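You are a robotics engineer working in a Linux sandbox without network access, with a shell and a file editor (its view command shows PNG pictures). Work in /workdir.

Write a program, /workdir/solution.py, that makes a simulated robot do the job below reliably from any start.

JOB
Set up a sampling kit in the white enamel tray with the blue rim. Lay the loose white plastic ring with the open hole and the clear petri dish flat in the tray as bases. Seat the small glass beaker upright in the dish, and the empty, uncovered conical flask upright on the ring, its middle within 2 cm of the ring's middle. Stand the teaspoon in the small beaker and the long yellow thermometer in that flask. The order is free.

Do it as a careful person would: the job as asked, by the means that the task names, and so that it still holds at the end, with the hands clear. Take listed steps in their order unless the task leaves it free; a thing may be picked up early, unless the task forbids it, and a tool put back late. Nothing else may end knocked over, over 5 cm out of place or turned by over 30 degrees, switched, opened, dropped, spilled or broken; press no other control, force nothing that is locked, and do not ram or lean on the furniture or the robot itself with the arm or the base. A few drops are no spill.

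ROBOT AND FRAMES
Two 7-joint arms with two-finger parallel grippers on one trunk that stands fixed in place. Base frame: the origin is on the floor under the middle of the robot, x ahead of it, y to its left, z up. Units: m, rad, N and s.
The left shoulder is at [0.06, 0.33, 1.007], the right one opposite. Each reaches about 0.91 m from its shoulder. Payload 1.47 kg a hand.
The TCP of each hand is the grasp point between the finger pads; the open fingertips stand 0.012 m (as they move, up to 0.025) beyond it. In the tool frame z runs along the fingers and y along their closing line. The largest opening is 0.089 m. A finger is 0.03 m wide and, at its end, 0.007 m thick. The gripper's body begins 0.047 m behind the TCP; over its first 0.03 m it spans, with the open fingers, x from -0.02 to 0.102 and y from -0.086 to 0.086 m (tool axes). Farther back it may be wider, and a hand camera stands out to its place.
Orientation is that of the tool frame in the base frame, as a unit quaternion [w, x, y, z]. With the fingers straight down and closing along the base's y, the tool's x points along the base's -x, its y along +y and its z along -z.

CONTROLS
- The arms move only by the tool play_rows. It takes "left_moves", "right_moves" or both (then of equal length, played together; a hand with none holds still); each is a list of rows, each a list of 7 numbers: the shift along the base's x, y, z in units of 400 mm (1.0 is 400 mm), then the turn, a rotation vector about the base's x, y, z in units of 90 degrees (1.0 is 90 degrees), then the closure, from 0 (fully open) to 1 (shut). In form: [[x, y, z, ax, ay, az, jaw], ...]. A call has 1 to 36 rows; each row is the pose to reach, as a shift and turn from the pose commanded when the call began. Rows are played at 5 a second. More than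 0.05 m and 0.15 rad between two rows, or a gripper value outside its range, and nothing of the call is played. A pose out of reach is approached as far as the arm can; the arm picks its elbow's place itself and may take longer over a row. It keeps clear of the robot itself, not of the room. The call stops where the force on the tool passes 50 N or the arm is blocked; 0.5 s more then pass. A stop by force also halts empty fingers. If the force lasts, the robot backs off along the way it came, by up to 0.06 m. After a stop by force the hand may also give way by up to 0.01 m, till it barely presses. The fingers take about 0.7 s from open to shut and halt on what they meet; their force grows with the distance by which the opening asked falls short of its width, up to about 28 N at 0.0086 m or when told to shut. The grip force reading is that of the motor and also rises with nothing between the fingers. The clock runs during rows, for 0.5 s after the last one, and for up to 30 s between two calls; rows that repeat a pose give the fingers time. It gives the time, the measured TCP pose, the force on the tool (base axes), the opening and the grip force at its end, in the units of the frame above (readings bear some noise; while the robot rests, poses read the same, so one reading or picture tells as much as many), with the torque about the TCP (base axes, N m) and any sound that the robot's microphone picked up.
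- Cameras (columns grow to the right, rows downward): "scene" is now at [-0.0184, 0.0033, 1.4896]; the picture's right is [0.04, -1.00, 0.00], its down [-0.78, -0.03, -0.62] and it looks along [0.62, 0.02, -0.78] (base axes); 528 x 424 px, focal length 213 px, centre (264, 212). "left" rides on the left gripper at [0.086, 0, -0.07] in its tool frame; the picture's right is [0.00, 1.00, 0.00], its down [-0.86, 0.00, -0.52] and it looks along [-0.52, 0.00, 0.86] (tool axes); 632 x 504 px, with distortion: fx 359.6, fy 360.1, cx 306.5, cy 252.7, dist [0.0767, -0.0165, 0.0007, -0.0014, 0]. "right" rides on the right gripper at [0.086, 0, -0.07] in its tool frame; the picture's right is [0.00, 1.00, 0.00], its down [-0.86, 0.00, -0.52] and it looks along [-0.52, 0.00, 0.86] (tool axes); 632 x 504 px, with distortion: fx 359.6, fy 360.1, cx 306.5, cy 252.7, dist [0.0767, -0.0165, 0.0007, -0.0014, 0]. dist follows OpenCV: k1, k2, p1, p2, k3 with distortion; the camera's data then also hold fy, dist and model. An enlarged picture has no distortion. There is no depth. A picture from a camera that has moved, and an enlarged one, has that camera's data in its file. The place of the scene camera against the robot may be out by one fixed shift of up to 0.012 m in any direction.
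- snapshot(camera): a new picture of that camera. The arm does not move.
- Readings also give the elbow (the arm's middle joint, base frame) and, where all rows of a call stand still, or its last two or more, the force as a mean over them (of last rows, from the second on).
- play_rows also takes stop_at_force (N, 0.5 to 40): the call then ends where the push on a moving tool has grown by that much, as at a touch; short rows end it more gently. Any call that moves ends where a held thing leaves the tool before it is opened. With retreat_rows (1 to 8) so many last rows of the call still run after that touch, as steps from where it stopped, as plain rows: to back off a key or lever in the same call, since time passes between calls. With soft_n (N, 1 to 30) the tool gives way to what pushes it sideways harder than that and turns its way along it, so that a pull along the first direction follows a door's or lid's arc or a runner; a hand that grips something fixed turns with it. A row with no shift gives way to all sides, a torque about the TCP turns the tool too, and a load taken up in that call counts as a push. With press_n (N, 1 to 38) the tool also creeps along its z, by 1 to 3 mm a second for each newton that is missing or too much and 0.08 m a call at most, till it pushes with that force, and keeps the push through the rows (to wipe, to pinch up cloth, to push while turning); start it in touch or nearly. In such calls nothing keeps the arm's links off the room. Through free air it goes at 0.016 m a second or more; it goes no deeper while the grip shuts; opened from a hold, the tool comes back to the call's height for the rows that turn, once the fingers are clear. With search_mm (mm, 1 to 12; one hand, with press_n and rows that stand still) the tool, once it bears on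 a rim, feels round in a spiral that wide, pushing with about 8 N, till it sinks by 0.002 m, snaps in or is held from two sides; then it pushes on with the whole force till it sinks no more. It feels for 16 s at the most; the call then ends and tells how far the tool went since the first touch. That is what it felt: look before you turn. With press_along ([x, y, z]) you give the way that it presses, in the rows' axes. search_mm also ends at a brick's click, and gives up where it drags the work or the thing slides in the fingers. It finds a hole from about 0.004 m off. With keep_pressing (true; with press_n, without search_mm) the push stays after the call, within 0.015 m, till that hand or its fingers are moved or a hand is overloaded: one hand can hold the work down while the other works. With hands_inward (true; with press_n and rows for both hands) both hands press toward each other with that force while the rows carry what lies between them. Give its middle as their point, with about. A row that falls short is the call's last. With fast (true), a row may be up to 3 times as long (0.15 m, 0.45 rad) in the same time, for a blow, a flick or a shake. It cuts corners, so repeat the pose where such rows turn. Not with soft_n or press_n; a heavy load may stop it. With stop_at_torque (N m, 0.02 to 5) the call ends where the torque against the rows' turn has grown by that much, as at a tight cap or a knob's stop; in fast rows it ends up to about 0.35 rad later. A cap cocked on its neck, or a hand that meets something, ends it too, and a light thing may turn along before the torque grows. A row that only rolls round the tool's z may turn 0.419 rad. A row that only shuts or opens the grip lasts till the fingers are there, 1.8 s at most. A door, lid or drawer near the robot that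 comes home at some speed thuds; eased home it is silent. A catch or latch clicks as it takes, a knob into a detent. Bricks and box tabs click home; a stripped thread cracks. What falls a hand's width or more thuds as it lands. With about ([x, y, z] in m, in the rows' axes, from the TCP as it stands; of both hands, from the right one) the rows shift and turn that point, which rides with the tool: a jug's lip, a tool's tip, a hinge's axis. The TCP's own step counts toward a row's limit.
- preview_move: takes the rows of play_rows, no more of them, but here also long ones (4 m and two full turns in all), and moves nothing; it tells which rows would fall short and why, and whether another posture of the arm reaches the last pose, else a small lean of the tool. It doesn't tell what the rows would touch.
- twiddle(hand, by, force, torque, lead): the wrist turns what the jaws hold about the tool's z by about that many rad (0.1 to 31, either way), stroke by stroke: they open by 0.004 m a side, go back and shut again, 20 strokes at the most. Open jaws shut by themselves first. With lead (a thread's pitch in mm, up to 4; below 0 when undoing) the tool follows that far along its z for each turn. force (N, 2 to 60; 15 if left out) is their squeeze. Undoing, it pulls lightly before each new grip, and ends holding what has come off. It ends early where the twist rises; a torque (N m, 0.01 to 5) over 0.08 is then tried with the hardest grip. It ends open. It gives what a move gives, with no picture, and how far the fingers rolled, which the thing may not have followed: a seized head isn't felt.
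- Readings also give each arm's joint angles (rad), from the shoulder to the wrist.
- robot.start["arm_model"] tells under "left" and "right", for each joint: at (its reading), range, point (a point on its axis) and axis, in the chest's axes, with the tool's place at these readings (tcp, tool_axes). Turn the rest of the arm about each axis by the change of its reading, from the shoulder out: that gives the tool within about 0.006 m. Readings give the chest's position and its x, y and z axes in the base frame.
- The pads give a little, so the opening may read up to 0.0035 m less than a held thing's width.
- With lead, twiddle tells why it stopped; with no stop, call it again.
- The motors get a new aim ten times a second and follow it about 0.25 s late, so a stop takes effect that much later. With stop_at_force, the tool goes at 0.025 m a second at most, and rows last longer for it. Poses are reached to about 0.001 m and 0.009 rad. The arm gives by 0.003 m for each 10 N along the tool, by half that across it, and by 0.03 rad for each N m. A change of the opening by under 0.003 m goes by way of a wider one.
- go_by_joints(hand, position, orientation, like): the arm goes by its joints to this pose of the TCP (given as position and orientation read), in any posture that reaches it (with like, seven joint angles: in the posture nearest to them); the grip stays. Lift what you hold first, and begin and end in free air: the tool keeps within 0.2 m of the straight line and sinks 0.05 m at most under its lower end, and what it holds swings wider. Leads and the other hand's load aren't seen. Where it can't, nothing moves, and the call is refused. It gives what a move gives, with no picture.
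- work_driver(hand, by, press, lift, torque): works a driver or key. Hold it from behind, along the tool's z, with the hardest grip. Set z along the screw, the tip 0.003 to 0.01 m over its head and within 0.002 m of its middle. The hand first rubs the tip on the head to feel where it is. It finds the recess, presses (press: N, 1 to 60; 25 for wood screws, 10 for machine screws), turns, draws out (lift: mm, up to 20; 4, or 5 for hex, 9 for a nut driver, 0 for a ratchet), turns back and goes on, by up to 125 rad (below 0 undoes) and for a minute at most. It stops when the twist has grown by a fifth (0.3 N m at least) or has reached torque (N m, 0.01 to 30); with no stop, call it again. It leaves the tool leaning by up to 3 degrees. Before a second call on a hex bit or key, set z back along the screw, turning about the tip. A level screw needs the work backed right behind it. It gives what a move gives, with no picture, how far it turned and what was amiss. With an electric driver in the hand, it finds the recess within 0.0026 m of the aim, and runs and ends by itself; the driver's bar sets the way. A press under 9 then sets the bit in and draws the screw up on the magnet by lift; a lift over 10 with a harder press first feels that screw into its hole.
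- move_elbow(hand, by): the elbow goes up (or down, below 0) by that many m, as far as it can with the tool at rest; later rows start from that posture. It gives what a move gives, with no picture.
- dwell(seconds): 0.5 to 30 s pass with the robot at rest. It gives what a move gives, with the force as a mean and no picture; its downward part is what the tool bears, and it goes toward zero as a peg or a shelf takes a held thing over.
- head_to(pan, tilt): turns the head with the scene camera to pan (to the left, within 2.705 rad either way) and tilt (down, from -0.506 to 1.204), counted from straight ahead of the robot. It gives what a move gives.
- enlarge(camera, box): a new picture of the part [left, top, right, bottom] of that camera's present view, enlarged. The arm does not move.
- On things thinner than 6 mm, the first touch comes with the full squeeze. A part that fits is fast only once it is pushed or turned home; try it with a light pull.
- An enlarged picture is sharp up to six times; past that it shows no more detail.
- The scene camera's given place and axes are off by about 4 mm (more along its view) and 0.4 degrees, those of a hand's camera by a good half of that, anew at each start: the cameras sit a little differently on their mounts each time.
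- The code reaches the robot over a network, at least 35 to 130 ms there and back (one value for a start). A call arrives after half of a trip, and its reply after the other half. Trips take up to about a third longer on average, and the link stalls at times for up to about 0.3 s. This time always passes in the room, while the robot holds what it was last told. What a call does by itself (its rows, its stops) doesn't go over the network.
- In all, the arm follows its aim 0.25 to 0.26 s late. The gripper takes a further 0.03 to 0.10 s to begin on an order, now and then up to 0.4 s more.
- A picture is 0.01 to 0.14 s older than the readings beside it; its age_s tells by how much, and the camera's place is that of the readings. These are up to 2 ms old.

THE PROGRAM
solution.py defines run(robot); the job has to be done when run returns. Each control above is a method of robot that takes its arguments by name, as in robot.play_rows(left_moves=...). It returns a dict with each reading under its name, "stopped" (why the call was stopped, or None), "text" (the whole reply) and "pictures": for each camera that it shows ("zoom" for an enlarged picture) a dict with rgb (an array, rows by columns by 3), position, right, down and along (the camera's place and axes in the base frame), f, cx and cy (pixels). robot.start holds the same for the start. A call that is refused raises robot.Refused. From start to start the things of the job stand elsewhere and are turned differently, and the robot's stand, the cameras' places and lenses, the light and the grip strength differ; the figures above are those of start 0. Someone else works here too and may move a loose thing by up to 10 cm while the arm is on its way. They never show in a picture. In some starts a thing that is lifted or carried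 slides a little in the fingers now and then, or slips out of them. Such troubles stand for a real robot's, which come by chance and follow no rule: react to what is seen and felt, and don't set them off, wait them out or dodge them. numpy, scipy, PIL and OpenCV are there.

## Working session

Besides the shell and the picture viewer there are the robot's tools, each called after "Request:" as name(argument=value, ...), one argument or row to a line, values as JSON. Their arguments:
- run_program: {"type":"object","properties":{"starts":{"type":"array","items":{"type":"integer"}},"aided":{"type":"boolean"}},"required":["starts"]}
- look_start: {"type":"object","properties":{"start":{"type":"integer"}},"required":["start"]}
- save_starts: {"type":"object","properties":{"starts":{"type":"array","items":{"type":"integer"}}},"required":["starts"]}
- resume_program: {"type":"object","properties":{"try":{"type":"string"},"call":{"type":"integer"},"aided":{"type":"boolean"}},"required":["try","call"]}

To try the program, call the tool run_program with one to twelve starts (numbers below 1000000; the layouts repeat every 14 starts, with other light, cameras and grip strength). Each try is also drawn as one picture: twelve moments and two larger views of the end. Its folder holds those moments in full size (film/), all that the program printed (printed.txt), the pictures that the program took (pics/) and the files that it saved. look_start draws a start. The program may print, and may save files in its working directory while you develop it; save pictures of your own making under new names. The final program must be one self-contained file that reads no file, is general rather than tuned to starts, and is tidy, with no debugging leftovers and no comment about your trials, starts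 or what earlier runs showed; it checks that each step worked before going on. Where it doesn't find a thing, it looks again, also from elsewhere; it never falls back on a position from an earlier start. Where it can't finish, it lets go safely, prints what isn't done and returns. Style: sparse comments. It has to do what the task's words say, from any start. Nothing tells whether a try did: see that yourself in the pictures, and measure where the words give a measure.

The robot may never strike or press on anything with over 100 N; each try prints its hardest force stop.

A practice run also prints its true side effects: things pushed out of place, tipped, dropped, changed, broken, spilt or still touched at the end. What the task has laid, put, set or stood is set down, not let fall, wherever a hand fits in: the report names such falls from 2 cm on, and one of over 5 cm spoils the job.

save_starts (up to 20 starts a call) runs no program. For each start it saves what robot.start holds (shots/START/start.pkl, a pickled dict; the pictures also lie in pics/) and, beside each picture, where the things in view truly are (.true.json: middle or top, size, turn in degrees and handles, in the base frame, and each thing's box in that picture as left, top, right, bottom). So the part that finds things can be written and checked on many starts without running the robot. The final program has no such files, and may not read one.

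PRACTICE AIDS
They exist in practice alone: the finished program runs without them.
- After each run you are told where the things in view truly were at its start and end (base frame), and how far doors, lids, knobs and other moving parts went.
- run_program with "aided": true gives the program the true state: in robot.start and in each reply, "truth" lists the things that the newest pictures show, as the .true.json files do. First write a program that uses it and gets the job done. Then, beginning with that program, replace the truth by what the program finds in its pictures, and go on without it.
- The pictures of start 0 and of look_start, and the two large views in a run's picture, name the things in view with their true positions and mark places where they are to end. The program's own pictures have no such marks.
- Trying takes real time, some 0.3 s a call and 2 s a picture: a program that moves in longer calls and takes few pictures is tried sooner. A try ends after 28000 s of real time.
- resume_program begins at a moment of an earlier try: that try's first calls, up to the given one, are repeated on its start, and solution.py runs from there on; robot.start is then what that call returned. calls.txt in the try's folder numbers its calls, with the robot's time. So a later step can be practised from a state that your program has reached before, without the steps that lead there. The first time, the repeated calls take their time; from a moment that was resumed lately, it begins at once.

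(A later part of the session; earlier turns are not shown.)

```bash
cd /workdir/dev; wc -l p*.py; cat p1_geom.py p2_arm.py
```

```text
   245 p1_geom.py
   231 p2_arm.py
   349 p3_old.py
   369 p3_see.py
   167 p4_eyes.py
    40 p4_true.py
   346 p5_job.py
   297 p5_old.py
    72 p9_log.py
     9 pk.py
  2125 total
"""Sets up the sampling kit in the enamel tray.

Things are found by fitting their known outlines to the pictures. Every arm path is first
played through on a model of the arm and checked against what has been found.
"""
from collections import namedtuple
from functools import lru_cache
from itertools import product

import cv2
import numpy as np
from scipy.spatial.transform import Rotation

UP = np.array([0.0, 0.0, 1.0])
WIDE = 0.0888
FAR = 0.11
CAMERA_AT = np.array([0.086, 0.0, -0.07])
CAMERA_AXES = np.array([[0, 1, 0], [-0.8551, 0, -0.5185], [-0.5185, 0, 0.8551]]).T

TRAY_HALF = np.array([0.145, 0.1995])
TRAY_CORNER = 0.028
TRAY_HEIGHT = 0.04
TRAY_WALL = 0.03
TRAY_FLOOR = 0.004
SCREEN_HEIGHT = 0.1
WORK_AREA = np.array([[0.33, -0.36], [0.86, 0.62]])

# Bodies as stacks of cylinders along their axis: from, to, radius.
BODY = {
    "ring": [(0, 0.013, 0.069)],
    "dish": [(0, 0.014, 0.044)],
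    "beaker": [(0, 0.096, 0.038)],
    "flask": [(0, 0.04, 0.042), (0.04, 0.07, 0.035), (0.07, 0.1, 0.026), (0.1, 0.145, 0.019)],
    "spoon": [(0, 0.048, 0.015), (0.048, 0.14, 0.006)],
    "thermometer": [(0, 0.3, 0.006)],
    "large beaker": [(0, 0.2, 0.076)],
    "eyewash": [(0, 0.2, 0.02), (0.2, 0.29, 0.036)],
    "eyewash lever": [(0.11, 0.2, 0.014)],
}

ORDER = ("dish", "beaker", "spoon", "ring", "flask", "thermometer")
RODS = ("spoon", "thermometer")
BASE = {"beaker": "dish", "spoon": "beaker", "flask": "ring", "thermometer": "flask"}
# How high above its foot a base bears what stands in or on it, and how far from its axis.
BEARS = {"dish": (0.004, 0.01), "ring": (0.013, 0.035), "beaker": (0.003, 0.034), "flask": (0.003, 0.038)}
MOUTH = {"beaker": 0.037, "flask": 0.016}

Pose = namedtuple("Pose", "p R")
Thing = namedtuple("Thing", "foot axis face", defaults=(UP,))


class Trouble(Exception):
    """A step did not work out; the job is looked over and the step tried anew."""


def unit(v):
    return v / np.linalg.norm(v, axis=-1, keepdims=True)


def turn(vector):
    return cv2.Rodrigues(np.asarray(vector, float))[0]


def turn_between(start, end):
    return cv2.Rodrigues(end @ start.T)[0].ravel()


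def swing(a, b):
    """The shortest turn that takes direction a to direction b."""
    normal = np.cross(a, b)
    size = np.linalg.norm(normal)
    return turn(normal / size * np.arctan2(size, a @ b)) if size > 1e-9 else np.eye(3)


def heading(degrees):
    return np.array([np.cos(np.radians(degrees)), np.sin(np.radians(degrees)), 0.0])


def bearing(v):
    return np.degrees(np.arctan2(v[1], v[0]))


def apart(a, b):
    return float(np.linalg.norm((a - b)[:2]))


def lean(axis):
    return np.degrees(np.arccos(np.clip(axis[2], -1, 1)))


def attitude(yaw, tilt=0.0):
    """Tool axes with the camera's side facing yaw and the fingers swung out that way by tilt."""
    out, t = heading(yaw), np.radians(tilt)
    x, z = out * np.cos(t) + UP * np.sin(t), out * np.sin(t) - UP * np.cos(t)
    return np.column_stack([x, np.cross(z, x), z])


def shifted(pose, shift):
    return Pose(pose.p + shift, pose.R)


def backed(pose, distance):
    return shifted(pose, -distance * pose.R[:, 2])


def looking_at(point, yaw, tilt, distance):
    R = attitude(yaw, tilt)
    return Pose(point - R @ (CAMERA_AT + distance * CAMERA_AXES[:, 2]), R)


def middle_of(name, thing):
    return thing.foot + BODY[name][-1][1] / 2 * thing.axis


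def in_tool(thing, pose):
    return Thing(pose.R.T @ (thing.foot - pose.p), pose.R.T @ thing.axis, pose.R.T @ thing.face)


def in_room(thing, pose):
    return Thing(pose.p + pose.R @ thing.foot, pose.R @ thing.axis, pose.R @ thing.face)


def holding(held, R, goal):
    """The tool's pose, near the axes R, that brings a held thing to its goal."""
    R = swing(R @ held.axis, goal.axis) @ R
    return Pose(goal.foot - R @ held.foot, R)


def between(start, end, step, angle, eased=False):
    shift, spin = end.p - start.p, turn_between(start.R, end.R)
    count = max(np.linalg.norm(shift) / step, np.linalg.norm(spin) / angle, 1e-3)
    count = int(np.ceil(count * (1.35 if eased else 1)))
    parts = np.arange(1, count + 1) / count
    if eased:
        parts = parts - 0.35 * np.sin(2 * np.pi * parts) / (2 * np.pi)
    return [Pose(start.p + s * shift, turn(s * spin) @ start.R) for s in parts]


def across(axis):
    first = unit(np.cross(axis, np.eye(3)[np.argmin(np.abs(axis))]))
    return first, np.cross(axis, first)


def fingertip(opening):
    """How far the fingertips stand beyond the TCP; the linkage swings them out as they shut."""
    return np.sqrt(0.055 ** 2 - (opening / 2 - 0.009) ** 2) - 0.030


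def box_points(low, high, step):
    lines = [np.linspace(a, b, int(np.ceil(abs(b - a) / step)) + 1) for a, b in zip(low, high)]
    grid = np.array(list(product(*lines)))
    return grid[(np.isclose(grid, low) | np.isclose(grid, high)).any(axis=1)]


def hand_parts(opening, step):
    """Points on the fingers, knuckles, body and camera of a hand, part by part."""
    tip, half = fingertip(opening), opening / 2
    side = [box_points((-0.015, half, tip - 0.026), (0.016, half + 0.007, tip), step),
            box_points((-0.016, half, tip - 0.058), (0.016, half + 0.016, tip - 0.026), step),
            box_points((-0.02, 0.02, -0.1), (0.02, max(half + 0.042, 0.064), -0.047), 1.5 * step)]
    return side + [part * [1, -1, 1] for part in side] + [
        box_points((-0.038, -0.05, -0.15), (0.038, 0.05, -0.08), 1.8 * step),
        box_points((-0.06, -0.02, -0.145), (-0.038, 0.02, -0.095), 1.8 * step),
        box_points((0.068, -0.018, -0.092), (0.105, 0.018, -0.05), 1.5 * step)]


@lru_cache(64)
def hand_points(opening):
    return np.vstack(hand_parts(opening, 0.014))


def body_points(name, thing):
    first, second = across(thing.axis)
    angles = np.linspace(0, 2 * np.pi, 16, endpoint=False)[:, None]
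    round_ = np.cos(angles) * first + np.sin(angles) * second
    return np.vstack([thing.foot + h * thing.axis + radius * round_[::1 if radius > 0.01 else 4]
                      for low, high, radius in BODY[name]
                      for h in np.linspace(low, high, int((high - low) / 0.02) + 2)])


def corner_gap(a, b):
    return np.sqrt(np.maximum(a, 0) ** 2 + np.maximum(b, 0) ** 2) + np.minimum(np.maximum(a, b), 0)


class Room:
    """What has been found so far, and how far points are from it."""

    def __init__(self):
        self.bench = 0.85
        self.tray = None
        self.screen = None
        self.things = {}

    @property
    def floor(self):
        return self.bench + TRAY_FLOOR

    def from_rim(self, points):
        """Level distance from the tray's outer edge, below zero inside."""
        local = np.abs((points - self.tray.p) @ self.tray.R)[..., :2] - (TRAY_HALF - TRAY_CORNER)
        return corner_gap(local[..., 0], local[..., 1]) - TRAY_CORNER

    def from_screen(self, points):
        """Level distance from the low screen that ends the bench, below zero beyond it."""
        return (points - self.screen.p) @ self.screen.R[:, 1]

    def ground(self, points):
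        return np.where(self.from_rim(points) < 0, self.floor, self.bench)

    def resting(self, name, places):
        """Places lifted to what would bear a thing there."""
        heights, base = self.ground(places), self.things.get(BASE.get(name))
        if base is not None and name not in RODS:
            height, radius = BEARS[BASE[name]]
            on_base = np.linalg.norm((places - base.foot)[..., :2], axis=-1) < radius
            heights = np.where(on_base, base.foot[2] + height, heights)
        return places * [1, 1, 0] + heights[..., None] * UP

    def gap_to(self, name, points):
        thing = self.things[name]
        offset = points - thing.foot
        h = offset @ thing.axis
        r = np.sqrt(np.maximum(np.einsum("ij,ij->i", offset, offset) - h ** 2, 0))
        gaps = np.full(len(points), FAR)
        near = (r < 0.08 + FAR) & (h < BODY[name][-1][1] + FAR)
        r, h = r[near], h[near]
        gaps[near] = np.min([corner_gap(r - radius, np.maximum(low - h, h - high))
                             for low, high, radius in BODY[name]], axis=0)
        return gaps

    def gap(self, points, skip=()):
        if self.tray is None:
            return corner_gap(0.27 - points[..., 0], points[..., 2] - self.bench - 0.26)
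        height = points[..., 2] - self.bench
        rim, side = self.from_rim(points), self.from_screen(points)
        wall = TRAY_WALL * (1 - 0.4 * np.clip(height / TRAY_HEIGHT, 0, 1))
        clutter = np.where(points[..., 0] > self.tray.p[0] + 0.1, 0.4, 0.21)
        gaps = [corner_gap(np.maximum(rim, -wall - rim), height - TRAY_HEIGHT),
                corner_gap(np.maximum(side, -0.012 - side), height - SCREEN_HEIGHT),
                corner_gap(np.maximum(side + 0.06, 0.3 - points[..., 0]), height - clutter),
                corner_gap(WORK_AREA[1][0] - points[..., 0], height - 0.45)]
        gaps += [self.gap_to(name, points) for name in self.things if name not in skip]
        if "bench" not in skip:
            gaps.append(corner_gap(0.27 - points[..., 0], height))
        return np.min(gaps, axis=0)


Leg = namedtuple("Leg", "to opening skip load margin", defaults=(WIDE, (), None, 0.012))


class Link:
    """The line to the robot, with its latest readings."""

    def __init__(self, robot):
        self.robot, self.reading = robot, dict(robot.start)

    def call(self, name, **arguments):
        reply = getattr(self.robot, name)(**arguments)
        self.reading.update(reply)
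        return reply


class Arm:
    """One arm: its model for planning, and its commands."""

    def __init__(self, link, side, room):
        self.link, self.side, self.room = link, side, room
        start = link.reading
        model, chest = start["arm_model"][side], np.array(start["chest position"])
        self.zero, self.limits = np.array(model["at"]), np.array(model["range"])
        self.pivots, self.axes = np.array(model["point"]) + chest, unit(np.array(model["axis"]))
        self.tool = Pose(np.array(model["tcp"]) + chest, np.array(model["tool_axes"]).T)
        self.shoulder = self.pivots[0]
        self.outward = np.sign(self.shoulder[1])
        self.home = Pose(self.shoulder + [0.31, self.outward * 0.17, 0.21],
                         attitude(self.outward * 5, 25))
        self.posture = self.solve(np.array([-0.4, -0.8, 0, 2.2, 0, 1.2, 0]), self.home, 60)[0]
        self.aim, self.jaw, self.other = self.pose, 0.0, None

    def read(self, name):
        return self.link.reading[f"{self.side}_{name}"]

    @property
    def pose(self):
        w, x, y, z = self.read("orientation")
        return Pose(np.array(self.read("position")), Rotation.from_quat([x, y, z, w]).as_matrix())

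    @property
    def joints(self):
        return np.array(self.read("joint angles"))

    def forward(self, joints):
        R, shift = np.eye(3), np.zeros(3)
        pivots, axes = np.zeros((7, 3)), np.zeros((7, 3))
        for i, angle in enumerate(joints - self.zero):
            pivots[i], axes[i] = R @ self.pivots[i] + shift, R @ self.axes[i]
            R = R @ turn(self.axes[i] * angle)
            shift = pivots[i] - R @ self.pivots[i]
        return Pose(R @ self.tool.p + shift, R @ self.tool.R), pivots, axes

    def solve(self, joints, goal, rounds=5):
        for _ in range(rounds):
            pose, pivots, axes = self.forward(joints)
            error = np.r_[goal.p - pose.p, 0.3 * turn_between(pose.R, goal.R)]
            if np.linalg.norm(error) < 1e-3:
                return joints, pivots
            jacobian = np.vstack([np.cross(axes, pose.p - pivots).T, 0.3 * axes.T])
            step = jacobian.T @ np.linalg.solve(jacobian @ jacobian.T + 1e-4 * np.eye(6), error)
            joints = joints + np.clip(step, -0.4, 0.4)
        return joints, None

    @staticmethod
    def link_balls(pivots):
        elbow, wrist, flange = pivots[3], pivots[4], pivots[6]
        centres = [elbow + s * (wrist - elbow) for s in (0, 0.25, 0.5, 0.75, 1)]
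        return (np.array(centres + [(wrist + flange) / 2, flange]),
                np.array([0.08, 0.085, 0.075, 0.06, 0.055, 0.06, 0.045]))

    def balls(self):
        pose, pivots, _ = self.forward(self.joints)
        centres, radii = self.link_balls(pivots)
        hand = pose.p + np.array([[0, 0, -0.06], CAMERA_AT]) @ pose.R.T
        return np.vstack([centres, hand]), np.r_[radii, 0.095, 0.035]

    def outline(self):
        """Convex clouds of points that together cover the arm."""
        pose, (centres, radii) = self.pose, self.link_balls(self.forward(self.joints)[1])
        ball = unit(box_points(-np.ones(3), np.ones(3), 1))
        return ([pose.p + part @ pose.R.T for part in hand_parts(self.read("opening"), 1)]
                + [centre + radius * ball for centre, radius in zip(centres, radii)])

    def within_reach(self, pose):
        behind = pose.p - 0.247 * pose.R[:, 2] - self.shoulder
        along = behind @ pose.R[:, 2]
        aside = np.sqrt(max(behind @ behind - along ** 2, 0))
        return np.hypot(along, aside - 0.076) < 0.642

    def strain(self, pose):
        """How far a pose takes the arm from an easy posture."""
        facing = unit((pose.R[:, 0] + pose.R[:, 2]) * [1, 1, 0])
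        twist = np.arccos(np.clip(facing @ unit((pose.p - self.shoulder) * [1, 1, 0]), -1, 1))
        if twist > 2.5:
            return np.inf
        joints = self.solve(self.posture, pose, 10)[0]
        beyond = np.array([0.55 - joints[5], joints[3] - 2.4, 0.9 - joints[3], abs(joints[4]) - 1.2])
        return twist ** 2 / 3 + np.maximum(beyond, 0) @ [1.5, 3, 1.5, 0.5]

    def hand_gap(self, poses, leg):
        points = hand_points(round(leg.opening, 3))
        if leg.load is not None:
            points = np.vstack([points, leg.load])
        cloud = np.vstack([pose.p + points @ pose.R.T for pose in poses])
        return self.room.gap(cloud, leg.skip).min()

    def rehearse(self, legs, state=None):
        """Plays legs through on the model: the pose and joints at their end, or None."""
        pose, joints = state or (self.pose, self.joints)
        path = []
        for leg in legs:
            poses = between(pose, leg.to, 0.02, 0.09)
            if not self.within_reach(leg.to) or self.hand_gap(poses, leg) < leg.margin:
                return None
            pose, path = leg.to, path + poses
        others, sizes = self.other.balls()
        for pose in path:
            after, pivots = self.solve(joints, pose)
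            room_left = np.minimum(after - self.limits[:, 0], self.limits[:, 1] - after)
            if (pivots is None or np.abs(after - joints).max() > 0.4 or room_left.min() < 0.12
                    or after[3] > 2.85 or pivots[3, 2] < self.shoulder[2] + 0.06):
                return None
            joints = after
            centres, radii = self.link_balls(pivots)
            if (self.room.gap(centres) - radii).min() < 0.012:
                return None
            centres, radii = np.vstack([centres, pose.p]), np.r_[radii, 0.1]
            spacing = np.linalg.norm(centres[:, None] - others, axis=-1)
            if (spacing - sizes - radii[:, None]).min() < 0.0:
                return None
        return pose, joints

    def routes(self, start, goal):
        """Ways through free air from start to goal, the plainest first."""
        halfway = turn(turn_between(start.R, goal.R) / 2) @ start.R
        yield [goal]
        for rise in (0.0, 0.05, 0.1, 0.17):
            first = [shifted(start, rise * UP)] if rise else []
            height = max(start.p[2] + rise, goal.p[2])
            last = [shifted(goal, (height - goal.p[2]) * UP), goal]
            if rise:
                yield first + [goal]
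                yield first + last
            for part, back in product((0.5, 0.2, 0.8), (0.06, 0.13)):
                by = start.p + rise * UP + part * (last[0].p - start.p - rise * UP) - [back, 0, 0]
                yield first + [Pose(by, halfway)] + last
        yield [backed(start, 0.08), backed(goal, 0.08), goal]
        yield [backed(start, 0.08), self.home, backed(goal, 0.08), goal]

    def route(self, goal, state=None, then=(), **leg):
        """The first clear way to a goal from which further legs can be played, and their end."""
        state = state or (self.pose, self.joints)
        joints = state[1]
        for pose in between(state[0], goal, 0.08, 0.3):
            joints = self.solve(joints, pose, 3)[0]
        if self.rehearse([Leg(goal, **leg), *then], (goal, joints)):
            for poses in self.routes(state[0], goal):
                end = self.rehearse([Leg(pose, **leg) for pose in poses] + list(then), state)
                if end:
                    return poses, end
        return None, None

    def play(self, poses, **options):
        """Plays poses as rows and tells why the call was stopped, if it was."""
        for first in range(0, len(poses), 36):
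            part = poses[first:first + 36]
            rows = [[*((pose.p - self.aim.p) / 0.4).tolist(),
                     *(turn_between(self.aim.R, pose.R) / (np.pi / 2)).tolist(), self.jaw]
                    for pose in part]
            reply = self.link.call("play_rows", **{f"{self.side}_moves": rows}, **options)
            self.aim = self.pose if reply["stopped"] else part[-1]
            if "left the tool" in (reply["stopped"] or ""):
                raise Trouble(f"a thing slipped out of the {self.side} hand")
            if reply["stopped"]:
                return reply["stopped"]
        return None

    def move(self, poses, step=0.045, angle=0.14):
        rows, last = [], self.aim
        for pose in poses:
            rows += between(last, pose, step, angle, eased=True)
            last = pose
        stopped = self.play(rows)
        if stopped:
            raise Trouble(stopped)
        if np.linalg.norm(self.pose.p - last.p) > 0.012:
            self.aim = self.pose
            raise Trouble(f"the {self.side} arm fell short")

    def feel(self, shift, step=0.004, force=3.0):
        """Moves on until something is touched, and tells whether it was."""
        start, way = self.aim, unit(shift)
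        stopped = self.play(between(start, shifted(start, shift), step, 1), stop_at_force=force)
        if stopped:
            self.aim = shifted(start, (self.pose.p - start.p) @ way * way)
        return bool(stopped)

    def grip(self, opening):
        self.jaw = float(np.clip(1 - opening / WIDE, 0, 1))
        self.play([self.aim] * 3)
        return self.read("opening")

    def swings_clear(self, joints):
        """Whether the arm can go by its joints from these to its resting posture."""
        for part in np.linspace(0.05, 1, 25):
            pose, pivots, _ = self.forward(joints + part * (self.posture - joints))
            centres, radii = self.link_balls(pivots)
            if min(self.hand_gap([pose], Leg(pose)), (self.room.gap(centres) - radii).min()) < 0.03:
                return False
        return True

    def park(self):
        if np.linalg.norm(self.pose.p - self.home.p) > 0.01:
            leg = {"margin": 0.002, "opening": WIDE * (1 - self.jaw)}
            poses, _ = self.route(self.home, **leg)
            for back, rise in product((0, 0.05), (0, 0.06, 0.12, 0.2)):
                if poses is None:
                    pose = shifted(backed(self.pose, back), rise * UP)
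                    end = self.rehearse([Leg(pose, **leg)])
                    poses = [pose] if end and self.swings_clear(end[1]) else None
            if poses is None:
                raise Trouble(f"no clear way back for the {self.side} arm")
            self.move(poses)
        if np.abs(self.joints - self.posture).max() > 0.3 or apart(self.pose.p, self.home.p) > 0.01:
            x, y, z, w = Rotation.from_matrix(self.home.R).as_quat().tolist()
            self.link.call("go_by_joints", hand=self.side, position=self.home.p.tolist(),
                           orientation=[w, x, y, z], like=self.posture.tolist())
            self.aim = self.pose
```

```bash
cd /workdir/dev; cat p3_see.py
```

```text
# A stroke is a run of model points with their directions, and the mark it leaves in a picture:
# a "line" or "spot" of that width, an "edge", or the "end" of a line.
Stroke = namedtuple("Stroke", "points along tint mark width faint weight")
Fit = namedtuple("Fit", "score thing")


class View:
    """One picture, free of distortion, with its camera."""

    def __init__(self, picture, shift=(0, 0, 0)):
        rgb = picture["rgb"]
        self.focal = np.array([picture["f"], picture.get("fy", picture["f"])])
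        self.centre = np.array([picture["cx"], picture["cy"]])
        self.open = np.pad(np.ones(np.array(rgb.shape[:2]) - 6, np.uint8), 3)
        if "dist" in picture:
            lens = np.eye(3)
            lens[[0, 1], [0, 1]], lens[:2, 2] = self.focal, self.centre
            maps = cv2.initUndistortRectifyMap(lens, np.array(picture["dist"], float), None, lens,
                                               rgb.shape[1::-1], cv2.CV_32FC1)
            rgb = cv2.remap(rgb, *maps, cv2.INTER_CUBIC, borderMode=cv2.BORDER_REPLICATE)
            self.open &= cv2.remap(self.open, *maps, cv2.INTER_NEAREST)
        self.rgb = rgb
        self.axes = np.column_stack([picture[k] for k in ("right", "down", "along")])
        self.eye = np.array(picture["position"]) + self.axes @ shift
        self.layers = {}

    def pixels(self, points):
        x, y, depth = self.axes.T @ points.reshape(-1, 3).T - (self.eye @ self.axes)[:, None]
        depth = np.maximum(depth, 1e-3)
        pixels = np.column_stack([c + f * v / depth for c, f, v in zip(self.centre, self.focal, (x, y))])
        return pixels.reshape(*points.shape[:-1], 2), depth.reshape(points.shape[:-1])

    def hide(self, points):
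        pixels, depth = self.pixels(points)
        if depth.min() > 0.005:
            hull = cv2.convexHull(pixels.astype(np.int32))
            cv2.fillConvexPoly(self.open, hull, 0)
            cv2.polylines(self.open, [hull], True, 0, 7)

    def tinted(self, tint):
        rgb = self.rgb.astype(np.float32)
        bright = rgb[rgb.sum(-1) >= np.percentile(rgb.sum(-1), 60)]
        r, g, b = np.moveaxis(rgb / np.median(bright, axis=0) + 0.12, -1, 0)
        dark, blue = -np.log((r + g + b) / 3), np.log(b / np.maximum(r, g))
        if tint == "dark":
            return dark
        if tint == "metal":
            coloured = cv2.dilate(np.log(np.max([r, g, b], 0) / np.min([r, g, b], 0)), np.ones((3, 3)))
            return np.clip(dark, 0, 0.7) * np.clip(2 - coloured / 0.15, 0, 1)
        if tint == "red":
            return np.log(r / g) - np.maximum(np.log(g / b), 0)
        if tint == "yellow":
            return np.log(np.minimum(r, g) / b)
        return blue

    def layer(self, tint, level):
        """First and second derivatives of a tint at one of ten scales."""
        if (tint, level) not in self.layers:
            if tint not in self.layers:
                self.layers[tint] = self.tinted(tint)
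            image, sigma = self.layers[tint], 2 ** (level / 2)
            if tint == "metal":
                glint = cv2.getStructuringElement(cv2.MORPH_ELLIPSE, (int(0.6 * sigma) * 2 + 3,) * 2)
                image = cv2.morphologyEx(image, cv2.MORPH_CLOSE, glint)
            image = cv2.GaussianBlur(image, (0, 0), sigma)
            orders = ((1, 0), (0, 1), (2, 0), (1, 1), (0, 2))
            self.layers[tint, level] = np.dstack([
                cv2.Sobel(image, cv2.CV_32F, i, j, scale=sigma ** (i + j) / (8 if i + j == 1 else 4))
                for i, j in orders])
        return self.layers[tint, level]

    def derivatives(self, tint, pixels, widths):
        """The derivatives at these pixels, each at the scale that suits its mark's width."""
        levels = np.clip(np.round(2 * np.log2(widths / 2)), 0, 9).astype(int)
        found = np.zeros((len(pixels), 5), np.float32)
        for level in np.flatnonzero(np.bincount(levels)):
            chosen = np.flatnonzero(levels == level)
            for part in np.array_split(chosen, len(chosen) // 30000 + 1):
                found[part] = cv2.remap(self.layer(tint, level), pixels[None, part].astype(np.float32),
                                        None, cv2.INTER_LINEAR)[0]
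        return found.T

    def evidence(self, stroke, blur=0.0):
        """Per point, how clearly its mark shows (-1 to 1), and whether it is in sight."""
        pixels, depth = self.pixels(stroke.points)
        x, y = (np.clip(pixels[..., i], 0, self.open.shape[1 - i] - 1).astype(int) for i in (0, 1))
        seen = (self.open[y, x] > 0) & (depth > 0.03)
        ahead = (stroke.points + 1e-3 * stroke.along)[seen]
        pixels, widths = pixels[seen], (np.maximum(stroke.width, blur) * self.focal[0] / depth)[seen]
        run = (self.pixels(ahead)[0] - pixels).T
        tx, ty = run / (np.sqrt(run[0] ** 2 + run[1] ** 2) + 1e-9)
        gx, gy, gxx, gxy, gyy = self.derivatives(stroke.tint, pixels, widths)
        bend_along = gxx * tx ** 2 + 2 * gxy * tx * ty + gyy * ty ** 2
        bend_across = gxx + gyy - bend_along
        slope_along, slope_across = gx * tx + gy * ty, gy * tx - gx * ty
        if stroke.mark == "line":
            value = -bend_across - np.abs(bend_along) - 0.3 * np.abs(slope_across)
        elif stroke.mark == "spot":
            value = -2 * np.maximum(bend_across, bend_along)
        elif stroke.mark == "end":
            value = -slope_along - np.abs(slope_across)
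        else:
            value = (np.hypot(slope_across, 0.7 * bend_across)
                     - np.hypot(slope_along, 0.7 * bend_along))
        clarity = np.zeros(seen.shape)
        clarity[seen] = np.maximum(value / (np.abs(value) + stroke.faint), -0.4)
        return clarity, seen * stroke.weight


def match(views, draw, blur=0.0):
    """How well the strokes drawn for each guess agree with the views; hidden parts count less."""
    total, sight = 0.0, 0.0
    for view in views:
        shown, whole = 0.0, 0.0
        for stroke in draw(view.eye):
            value, seen = view.evidence(stroke, blur)
            total, shown = total + (value * seen).mean(-1), shown + seen.mean(-1)
            whole = whole + np.broadcast_to(stroke.weight, seen.shape).mean(-1)
        sight = sight + np.sqrt(shown * whole) + 0.2 * whole
    return 1.2 * total / (sight + 1e-9)


def climb(rate, size, rounds=7):
    """The best rated guess of so many numbers, each about 1 at most, by ever tighter sampling."""
    random = np.random.default_rng(0)
    best, middle, shape, count = np.zeros(size), np.zeros(size), np.eye(size), 24 * size
    for _ in range(rounds):
        guesses = random.multivariate_normal(middle, shape, count)
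        guesses[0] = best
        rating = rate(guesses)
        elite = guesses[np.argsort(-rating)[:count // 6]]
        best, middle = elite[0], elite[:3].mean(0)
        shape = 0.75 * (elite - middle).T @ (elite - middle) / len(elite) + 0.2 * shape
    return best, rating.max()


def peaks(points, rating, count, spacing):
    """The numbers of the best rated points that keep their distance from each other."""
    chosen = []
    for i in np.argsort(-rating)[:3000]:
        if len(chosen) < count and all(np.abs(points[i] - points[k]).max() > spacing for k in chosen):
            chosen.append(i)
    return chosen


def patch(centre, half, step):
    x, y = (np.arange(c - h, c + h + 1e-9, step) for c, h in zip(centre, np.broadcast_to(half, 2)))
    return np.stack(np.meshgrid(x, y, [0.0]), -1).reshape(-1, 3)


def directions(leans, step):
    """Directions all round at so many degrees from upright, about a step of degrees apart."""
    return np.array([np.sin(t) * heading(yaw) + np.cos(t) * UP for t in np.radians(leans)
                     for yaw in np.linspace(0, 360, int(360 / step * np.sin(t)) + 1, endpoint=False)])


# Round things: circles (radius, height, mark, width, faint, weight), then the wall's profile.
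CIRCLES = {
    "ring": [(0.027, 0.0128, "edge", 0.001, 0.02, 1.3), (0.042, 0.0128, "edge", 0.001, 0.01, 0.8),
             (0.0548, 0.01, "edge", 0.001, 0.01, 0.8), (0.068, 0.0055, "edge", 0.001, 0.01, 1.0)],
    "dish": [(0.0434, 0.0135, "edge", 0.001, 0.03, 1.0), (0.0433, 0.013, "line", 0.002, 0.02, 0.4),
             (0.0433, 0.001, "edge", 0.001, 0.01, 0.4)],
    "beaker": [(0.038, 0.0955, "edge", 0.001, 0.03, 1.3), (0.0368, 0.095, "line", 0.002, 0.02, 0.3),
               (0.034, 0.002, "edge", 0.001, 0.01, 0.6)],
    "flask": [(0.0162, 0.1425, "line", 0.002, 0.04, 0.5), (0.0165, 0.1425, "edge", 0.001, 0.04, 0.6),
              (0.0415, 0.009, "edge", 0.001, 0.01, 0.5)],
    "large beaker": [(0.067, 0.003, "edge", 0.002, 0.01, 1.0),
                     (0.071, 0.198, "edge", 0.002, 0.02, 0.5)],
}
# These dark circles show only where the glass stands on something.
FOOTPRINTS = {"dish": [(0.0354, 0.001, "line", 0.0025, 0.04, 0.5)],
              "flask": [(0.0305, 0.001, "line", 0.0018, 0.04, 0.6)]}
WALLS = {
    "beaker": [(0.0345, 0.01), (0.035, 0.088)],
    "flask": [(0.0412, 0.02), (0.0178, 0.104), (0.0168, 0.138)],
    "large beaker": [(0.068, 0.01), (0.068, 0.19)],
}


def draw_round(name, feet, axes, lifted, count):
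    circles = CIRCLES[name] + ([] if lifted else FOOTPRINTS.get(name, []))

    def draw(eye):
        toward = eye - feet
        rise = (toward * axes).sum(-1, keepdims=True)
        toward = toward - rise * axes
        reach = np.linalg.norm(toward, axis=-1, keepdims=True) + 1e-9
        first = (toward / reach)[:, None]
        second = np.cross(axes[:, None], first)
        angles = np.linspace(0, 2 * np.pi, count, endpoint=False)[:, None]
        out = np.cos(angles) * first + np.sin(angles) * second
        along = np.cos(angles) * second - np.sin(angles) * first
        strokes = [Stroke((feet + height * axes)[:, None] + radius * out, along, "dark", *looks)
                   for radius, height, *looks in circles]
        wall = WALLS.get(name, [])
        for (r0, h0), (r1, h1) in zip(wall, wall[1:]):
            slope = (r1 - r0) / (h1 - h0)
            cosine = ((r0 + slope * (rise - h0)) / reach)[:, None]
            sides = np.tile([1, -1], count // 5)[:, None]
            parts = np.repeat(np.linspace(0, 1, count // 5), 2)[:, None]
            out = np.clip(cosine, -1, 1) * first + sides * np.sqrt(np.maximum(1 - cosine ** 2, 0)) * second
            points = feet[:, None] + (h0 + parts * (h1 - h0)) * axes[:, None] + (r0 + parts * (r1 - r0)) * out
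            weight = (np.abs(cosine[..., 0]) < 0.9) * min(8 * (h1 - h0), 0.7)
            strokes.append(Stroke(points, axes[:, None] + slope * out, "dark", "edge", 0.001, 0.01, weight))
        return strokes
    return draw


# Long things: runs along the axis (from, to, points, tint, mark, width, faint, weight).
RUNS = {
    "thermometer": [(0.007, 0.007, 1, "red", "spot", 0.006, 0.1, 1.0),
                    (0.28, 0.28, 1, "yellow", "spot", 0.009, 0.1, 1.0),
                    (0.11, 0.265, 16, "yellow", "line", 0.005, 0.015, 0.7),
                    (0.02, 0.09, 8, "red", "line", 0.002, 0.015, 0.4)],
    "eyewash": [(0.02, 0.035, 2, "red", "line", 0.028, 0.1, 0.6),
                (0.11, 0.16, 5, "red", "line", 0.03, 0.1, 1.0),
                (0.055, 0.085, 3, "dark", "line", 0.028, 0.2, 0.6)],
    "eyewash lever": [(0.125, 0.155, 4, "red", "line", 0.012, 0.1, 1.0)],
}


def draw_long(feet, axes, runs):
    strokes = [Stroke(feet[:, None] + np.linspace(low, high, count)[:, None] * axes[:, None],
                      axes[:, None], *looks) for low, high, count, *looks in runs]
    return lambda eye: strokes


def draw_spoon(feet, axes, face):
    """The bowl's rim and its dark middle, then the handle that slopes back from it."""
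    side = unit(np.cross(face, axes) + 1e-9)
    frames = np.stack([axes, side, np.cross(axes, side)], axis=1)
    angles = np.linspace(0.5, 2 * np.pi - 0.5, 14)
    rim = np.column_stack([0.026 + 0.026 * np.cos(angles), 0.014 * np.sin(angles), np.full(14, 0.004)])
    rim_runs = unit(np.gradient(rim, axis=0))
    handle = np.linspace((0.06, 0, 0.007), (0.13, 0, -0.0035), 14)
    slope = unit(handle[-1:] - handle[:1]) @ frames

    def draw(eye):
        facing = np.abs((unit(eye - feet) * frames[:, 2]).sum(-1, keepdims=True))
        bowl = feet + (0.038 - 0.011 * facing) * axes
        end = feet[:, None] + np.array([[0.14, 0, -0.003]]) @ frames
        return [Stroke(feet[:, None] + rim @ frames, rim_runs @ frames, "dark", "edge", 0.002, 0.04, 0.5),
                Stroke(bowl[:, None], slope, "metal", "spot", 0.012 + 0.012 * facing, 0.15, 0.5),
                Stroke(feet[:, None] + handle @ frames, slope, "metal", "line", 0.002 + 0.005 * facing, 0.08, 1.2),
                Stroke(end, slope, "metal", "end", 0.006, 0.1, 0.3 * facing)]
    return draw


def drawing(name, feet, axes, face=UP, lifted=False, count=40):
    feet, axes = np.broadcast_arrays(feet, axes)
    if name == "spoon":
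        return draw_spoon(feet, axes, face)
    if name in RUNS:
        return draw_long(feet, axes, RUNS[name])
    return draw_round(name, feet, axes, lifted, count)


def draw_tray(places, turns):
    """The blue rim, for guesses of the tray's place and turn."""
    inner, radius = np.r_[TRAY_HALF - TRAY_CORNER, 0], TRAY_CORNER - 0.0018
    points, along = [], []
    for side in range(0, 360, 90):
        out, run = heading(side), heading(side + 90)
        for angle in side + np.array([20, 45, 70]):
            points.append(inner * (out + run) + radius * heading(angle))
            along.append(heading(angle + 90))
        for part in np.linspace(-1, 1, 12):
            points.append(inner * (out + part * run) + radius * out)
            along.append(run)
    spin = Rotation.from_rotvec(np.outer(turns, UP)).as_matrix().transpose(0, 2, 1)
    points = places[:, None] + np.array(points) @ spin + UP * (TRAY_HEIGHT - 0.0025)
    strokes = [Stroke(points, np.array(along) @ spin, "blue", "line", 0.003, 0.05, 1.0)]
    return lambda eye: strokes


def finger_stroke(pose, opening):
    """The outline of the fingers' ends as the hand's own camera sees it."""
    edges = np.array([[[-13.7, 0, -24], [-13.7, 0, -6]], [[-10.5, 0, -1.3], [11.5, 0, -1.3]],
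                      [[16.5, 2.8, -2.5], [16.5, 5.5, -2.5]], [[16.5, 6.8, -4], [16.5, 6.8, -18]]])
    edges = edges / 1000 + [0, opening / 2, fingertip(opening)]
    edges = np.vstack([edges, edges * [1, -1, 1]]) @ pose.R.T + pose.p
    runs = edges[:, 1] - edges[:, 0]
    points = edges[:, 0] + np.linspace(0, 1, 8)[:, None, None] * runs
    return Stroke(points.reshape(1, -1, 3), np.tile(unit(runs), (8, 1)), "dark", "edge", 0.0005, 0.5, 1)


def camera_shift(view, stroke, doubt):
    """The shift of a camera, in its own axes, that puts a known outline where it shows."""
    def rate(steps):
        moved = stroke.points - ((shift + spread * steps) @ view.axes.T)[:, None]
        value, seen = view.evidence(stroke._replace(points=moved), blur)
        return (value * seen).mean(-1)

    shift = np.zeros(3)
    for spread, blur in ((doubt, 1.4 * doubt), (doubt / 3, doubt / 2), (doubt / 8, 0.0)):
        shift = shift + spread * climb(rate, 3, 10)[0]
    return shift


def find_tray(views, heights):
    def rate(guesses, blur):
        return np.concatenate([match(views, draw_tray(part[:, :3], part[:, 3]), blur)
                               for part in np.array_split(guesses, len(guesses) // 4000 + 1)])

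    places = patch((0.55, 0.15), (0.14, 0.3), 0.02)
    guesses = np.vstack([np.column_stack([places + height * UP, np.full(len(places), angle)])
                         for height, angle in product(heights, np.radians(np.arange(-90, 90, 10)))])
    fits = []
    for guess in guesses[peaks(guesses, rate(guesses, 0.03), 5, 0.04)]:
        for blur, spread in ((0.025, 0.015), (0.01, 0.005), (0.0, 0.0015)):
            spread = spread * np.array([1, 1, 1, 5])
            step, score = climb(lambda steps: rate(guess + spread * steps, blur), 4)
            guess = guess + spread * step
        fits.append((score, Pose(guess[:3], turn(guess[3] * UP))))
    return max(fits, key=lambda fit: fit[0])


def find_screen(views, tray):
    """The low screen to the right of the work place, by its dark top edge."""
    lines = patch((tray.p[1] - 0.55, 0), (0.3, 0.3), 0.003)
    along = np.column_stack([np.cos(lines[:, 1]), np.sin(lines[:, 1]), lines[:, 2]])
    middles = tray.p * [1, 0, 1] + np.outer(lines[:, 0], [0, 1, 0]) + [0.08, 0, SCREEN_HEIGHT]
    rating = match(views, draw_long(middles, along, [(-0.14, 0.16, 20, "dark", "line", 0.012, 0.2, 1)]))
    best = np.argmax(rating)
    return Pose(middles[best] + [0, 0.004, 0], turn(lines[best, 1] * UP))


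def freedom(shifts=(), turns=()):
    """The ways in which a pose may be off, as rows of a shift and a turn."""
    return np.array([[*shift, 0, 0, 0] for shift in shifts] + [[0, 0, 0, *spin] for spin in turns])


def displaced(thing, pivot, motions):
    spin = Rotation.from_rotvec(motions[:, 3:])
    return pivot + spin.apply(thing.foot - pivot) + motions[:, :3], spin.apply(thing.axis)


def refine(name, views, thing, ways, lifted=False):
    """The best fit of a thing near a pose."""
    def rate(steps):
        return match(views, drawing(name, *displaced(thing, pivot, steps @ ways), thing.face, lifted))

    pivot = middle_of(name, thing)
    step, score = climb(rate, len(ways), 4 + len(ways))
    feet, axes = displaced(thing, pivot, step[None] @ ways)
    return Fit(score, Thing(feet[0], axes[0], thing.face))


def search(name, views, feet, axes, ways, face=UP, lifted=False):
    """The best fit of a thing, starting from the most promising of many poses."""
    def rate(chosen, count):
        return np.concatenate([match(views, drawing(name, feet[part], axes[part], face, lifted, count), blur)
                               for part in np.array_split(chosen, len(chosen) // 4000 + 1)])

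    feet, axes = np.broadcast_arrays(feet, axes)
    chosen, blur = np.arange(len(feet)), 0.003 if name in CIRCLES else 0.005
    if not len(chosen):
        return Fit(0.0, None)
    if len(chosen) > 2000 and name in CIRCLES:
        chosen = np.argsort(-rate(chosen, 12))[:1500]
    ends = np.hstack([feet, feet + BODY[name][-1][1] * axes])[chosen]
    return best_of(refine(name, views, Thing(feet[i], axes[i], face), ways, lifted)
                   for i in chosen[peaks(ends, rate(chosen, 40), 4, 0.01)])


def best_of(fits):
    return max(fits, key=lambda fit: fit.score, default=Fit(0.0, None))
```

```bash
cd /workdir/dev; cat p4_eyes.py
```

```text
LEVEL = freedom(0.0015 * np.eye(3)[:2])
# The least score that counts as having found a thing.
SURE = {"ring": 0.3, "dish": 0.27, "beaker": 0.27, "flask": 0.22, "spoon": 0.3, "thermometer": 0.32,
        "large beaker": 0.15, "eyewash": 0.25, "tray": 0.15}
# How high the two ends of a thing's axis are when it lies.
LYING = {"spoon": (0.008, 0.004), "thermometer": (0.005, 0.0055)}
# Spots that give a rod away: how far along it, their tint and their width.
SPOTS = {"spoon": [(0.027, "metal", 0.024)], "thermometer": [(0.007, "red", 0.006), (0.28, "yellow", 0.009)]}


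def loose(name):
    angle = 0.003 / max(BODY[name][-1][1], 0.08)
    return freedom(0.002 * np.eye(3), angle * np.eye(3))


class Eyes:
    """Takes the pictures and finds things in them."""

    def __init__(self, link, room, arms):
        self.link, self.room, self.arms = link, room, arms
        self.shifts = {"left": [], "right": [], "scene": []}
        self.head = None

    def view(self, picture, camera):
        view = View(picture, np.mean(self.shifts[camera], axis=0))
        for arm in self.arms:
            for part in arm.outline():
                view.hide(part)
        return view

    def shoot(self, arm):
        """A view from a hand; the first few set the camera right by the fingers."""
        picture = self.link.call("snapshot", camera=arm.side)["pictures"][arm.side]
        if len(self.shifts[arm.side]) < 3:
            fingers = finger_stroke(arm.pose, arm.read("opening"))
            self.shifts[arm.side].append(camera_shift(View(picture), fingers, 0.003))
        return self.view(picture, arm.side)

    def zoom(self, point, half):
        centre, depth = self.head.pixels(point)
        half = self.head.focal * half * np.array([1, 0.8]) / depth
        box = [*(centre - half).tolist(), *(centre + half).tolist()]
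        return self.link.call("enlarge", camera="scene", box=box)["pictures"]["zoom"]

    def overview(self, point, half=0.2):
        """The head's enlarged view round a point; the camera is set right by the tray's rim."""
        if self.head is None:
            tray = self.room.tray
            self.link.call("head_to", pan=np.radians(bearing(tray.p)), tilt=0.8)
            self.head = View(self.link.call("snapshot", camera="scene")["pictures"]["scene"])
            rim = draw_tray(tray.p[None], [np.radians(bearing(tray.R[:, 0]))])(None)[0]
            self.shifts["scene"].append(camera_shift(View(self.zoom(tray.p, 0.26)), rim, 0.01))
        return self.view(self.zoom(point, half), "scene")

    def places(self, name, near=None, reach=0.0, step=0.0035):
        """Where a thing could be: on the bench or in the tray, and not inside another thing."""
        room = self.room
        low, high = WORK_AREA
        if near is not None:
            low, high = np.maximum(low, near[:2] - reach), np.minimum(high, near[:2] + reach)
        places = room.resting(name, patch((low + high) / 2, (high - low) / 2, step))
        radius = BODY[name][0][2]
        free = room.from_screen(places) > radius - 0.005
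        for other, thing in room.things.items():
            stacked = name == BASE.get(other) or other in (name, BASE.get(name))
            if other in ORDER and not (stacked or other in RODS or name in RODS):
                span = np.linalg.norm((places - thing.foot)[:, :2], axis=1)
                free &= span > max(radius, BODY[other][0][2])
        return places[free]

    def standing(self, name, views, places):
        fit = search(name, views, places, UP, LEVEL)
        return fit._replace(thing=Thing(self.room.resting(name, fit.thing.foot), UP)) if fit.thing else fit

    def lying(self, name, views, places):
        """The best fit of a lying rod, starting from where its spots show best."""
        tip, end = LYING[name]
        length, points = BODY[name][-1][1], places + tip * UP
        axes = directions([90 - np.degrees((end - tip) / length)], 0.2 / length)
        feet = []
        for along, tint, width in SPOTS[name]:
            rating = match(views, draw_long(points, UP[None], [(0, 0, 1, tint, "spot", width, 0.1, 1)]))
            feet += [points[i] - along * axes for i in peaks(points, rating, 40 if name == "spoon" else 10, 0.01)]
        ways = freedom(0.002 * np.eye(3)[:2], [0.004 / length * UP])
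        return search(name, views, np.vstack(feet), np.tile(axes, (len(feet), 1)), ways)

    def in_vessel(self, name, views):
        """The best fit of a rod that stands in its vessel and leans on the mouth."""
        base = BASE[name]
        vessel, (floor, radius) = self.room.things[base], BEARS[base]
        feet = patch((0, 0), radius, 0.005)
        feet = feet[np.linalg.norm(feet, axis=1) < radius] + floor * UP
        mouth = directions([90], 0.2 / MOUTH[base]) * (MOUTH[base] - 0.004) + BODY[base][-1][1] * UP
        axes = unit(mouth - feet[:, None]).reshape(-1, 3)
        feet = vessel.foot + np.repeat(feet, len(mouth), axis=0)
        return best_of(search(name, views, feet, axes, loose(name)[[0, 1, 3, 4]], face)
                       for face in ((UP, -UP) if name == "spoon" else (UP,)))

    def in_hand(self, name, views, pose, grasped, last):
        """The best fit of a held thing, which may have slid and turned between the pads."""
        thing, (x, y, z) = in_room(grasped, pose), pose.R.T
        pivot = thing.foot + (pose.p - thing.foot) @ thing.axis * thing.axis
        slides, angles = np.arange(-0.021, 0.022, 0.003), np.radians(np.arange(-21, 22, 1.5))
        motions = np.array([[*(a * x + b * z), *(c * y)] for a, b, c in product(slides, slides, angles)])
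        ways = freedom([0.001 * x, 0.001 * z, 0.0005 * y], [0.008 * y, 0.005 * np.cross(y, thing.axis)])
        stayed = refine(name, views, thing, ways, True)
        moved = search(name, views, *displaced(thing, pivot, motions), ways, thing.face, True)
        jump = min(np.linalg.norm(moved.thing.foot - in_room(held, pose).foot) for held in (grasped, last))
        return moved if moved.score > stayed.score + 0.03 + 2 * jump else stayed

    def find(self, name, views, near=None, reach=0.0):
        places = self.places(name, near, reach + (BODY[name][-1][1] / 2 if name in RODS else 0))
        if name not in RODS:
            return self.standing(name, views, places)
        fits = [self.lying(name, views, places)]
        if BASE[name] in self.room.things:
            fits.append(self.in_vessel(name, views))
        return best_of(fits)

    def obstacles(self, views):
        """Finds the tall things that stand in the arms' way."""
        room = self.room
        for name in ("eyewash", "large beaker"):
            places = self.places(name, step=0.005)
            fit = self.standing(name, views, places[room.from_rim(places) > BODY[name][0][2]])
            if fit.score > SURE[name]:
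                room.things[name] = fit.thing
        if "eyewash" in room.things:
            places = room.things["eyewash"].foot + 0.04 * directions([90], 10)
            room.things["eyewash lever"] = self.standing("eyewash lever", views, places).thing

    def survey(self, views):
        """Finds the tray, and with it the bench, then everything else anew."""
        room = self.room
        score, tray = find_tray(views, room.bench + np.array([0] if room.tray else np.linspace(-0.1, 0.1, 9)))
        if score < SURE["tray"]:
            raise Trouble("the tray is not to be seen")
        room.bench = room.bench if room.tray else tray.p[2]
        room.tray = Pose(np.r_[tray.p[:2], room.bench], tray.R)
        room.screen = room.screen or find_screen(views, tray)
        before, room.things = room.things, {}
        for name in ("ring", "dish", "flask", "beaker", "spoon", "thermometer"):
            self.settle(name, self.find(name, views), views, before.get(name))
        self.obstacles(views)

    def settle(self, name, fit, views, last):
        """Takes a new find for a thing, unless it shows about as well where it was last seen."""
        sure = fit.score > SURE[name]
        if last is not None and not (sure and apart(middle_of(name, fit.thing), middle_of(name, last)) < 0.02):
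            stayed = refine(name, views, last, LEVEL / 2)
            if stayed.score > max(0.6 * SURE[name], fit.score - 0.1):
                fit, sure = stayed, True
        if sure:
            self.room.things[name] = fit.thing
        return sure

    def follow(self, name, views):
        """Finds a thing again that may have been moved a little."""
        last = self.room.things[name]
        if not self.settle(name, self.find(name, views, middle_of(name, last), 0.12), views, last):
            raise Trouble(f"the {name} is out of sight")
        return self.room.things[name]

    def still_there(self, name, views):
        return refine(name, views, self.room.things[name], LEVEL / 2).score > 0.8 * SURE[name]
```

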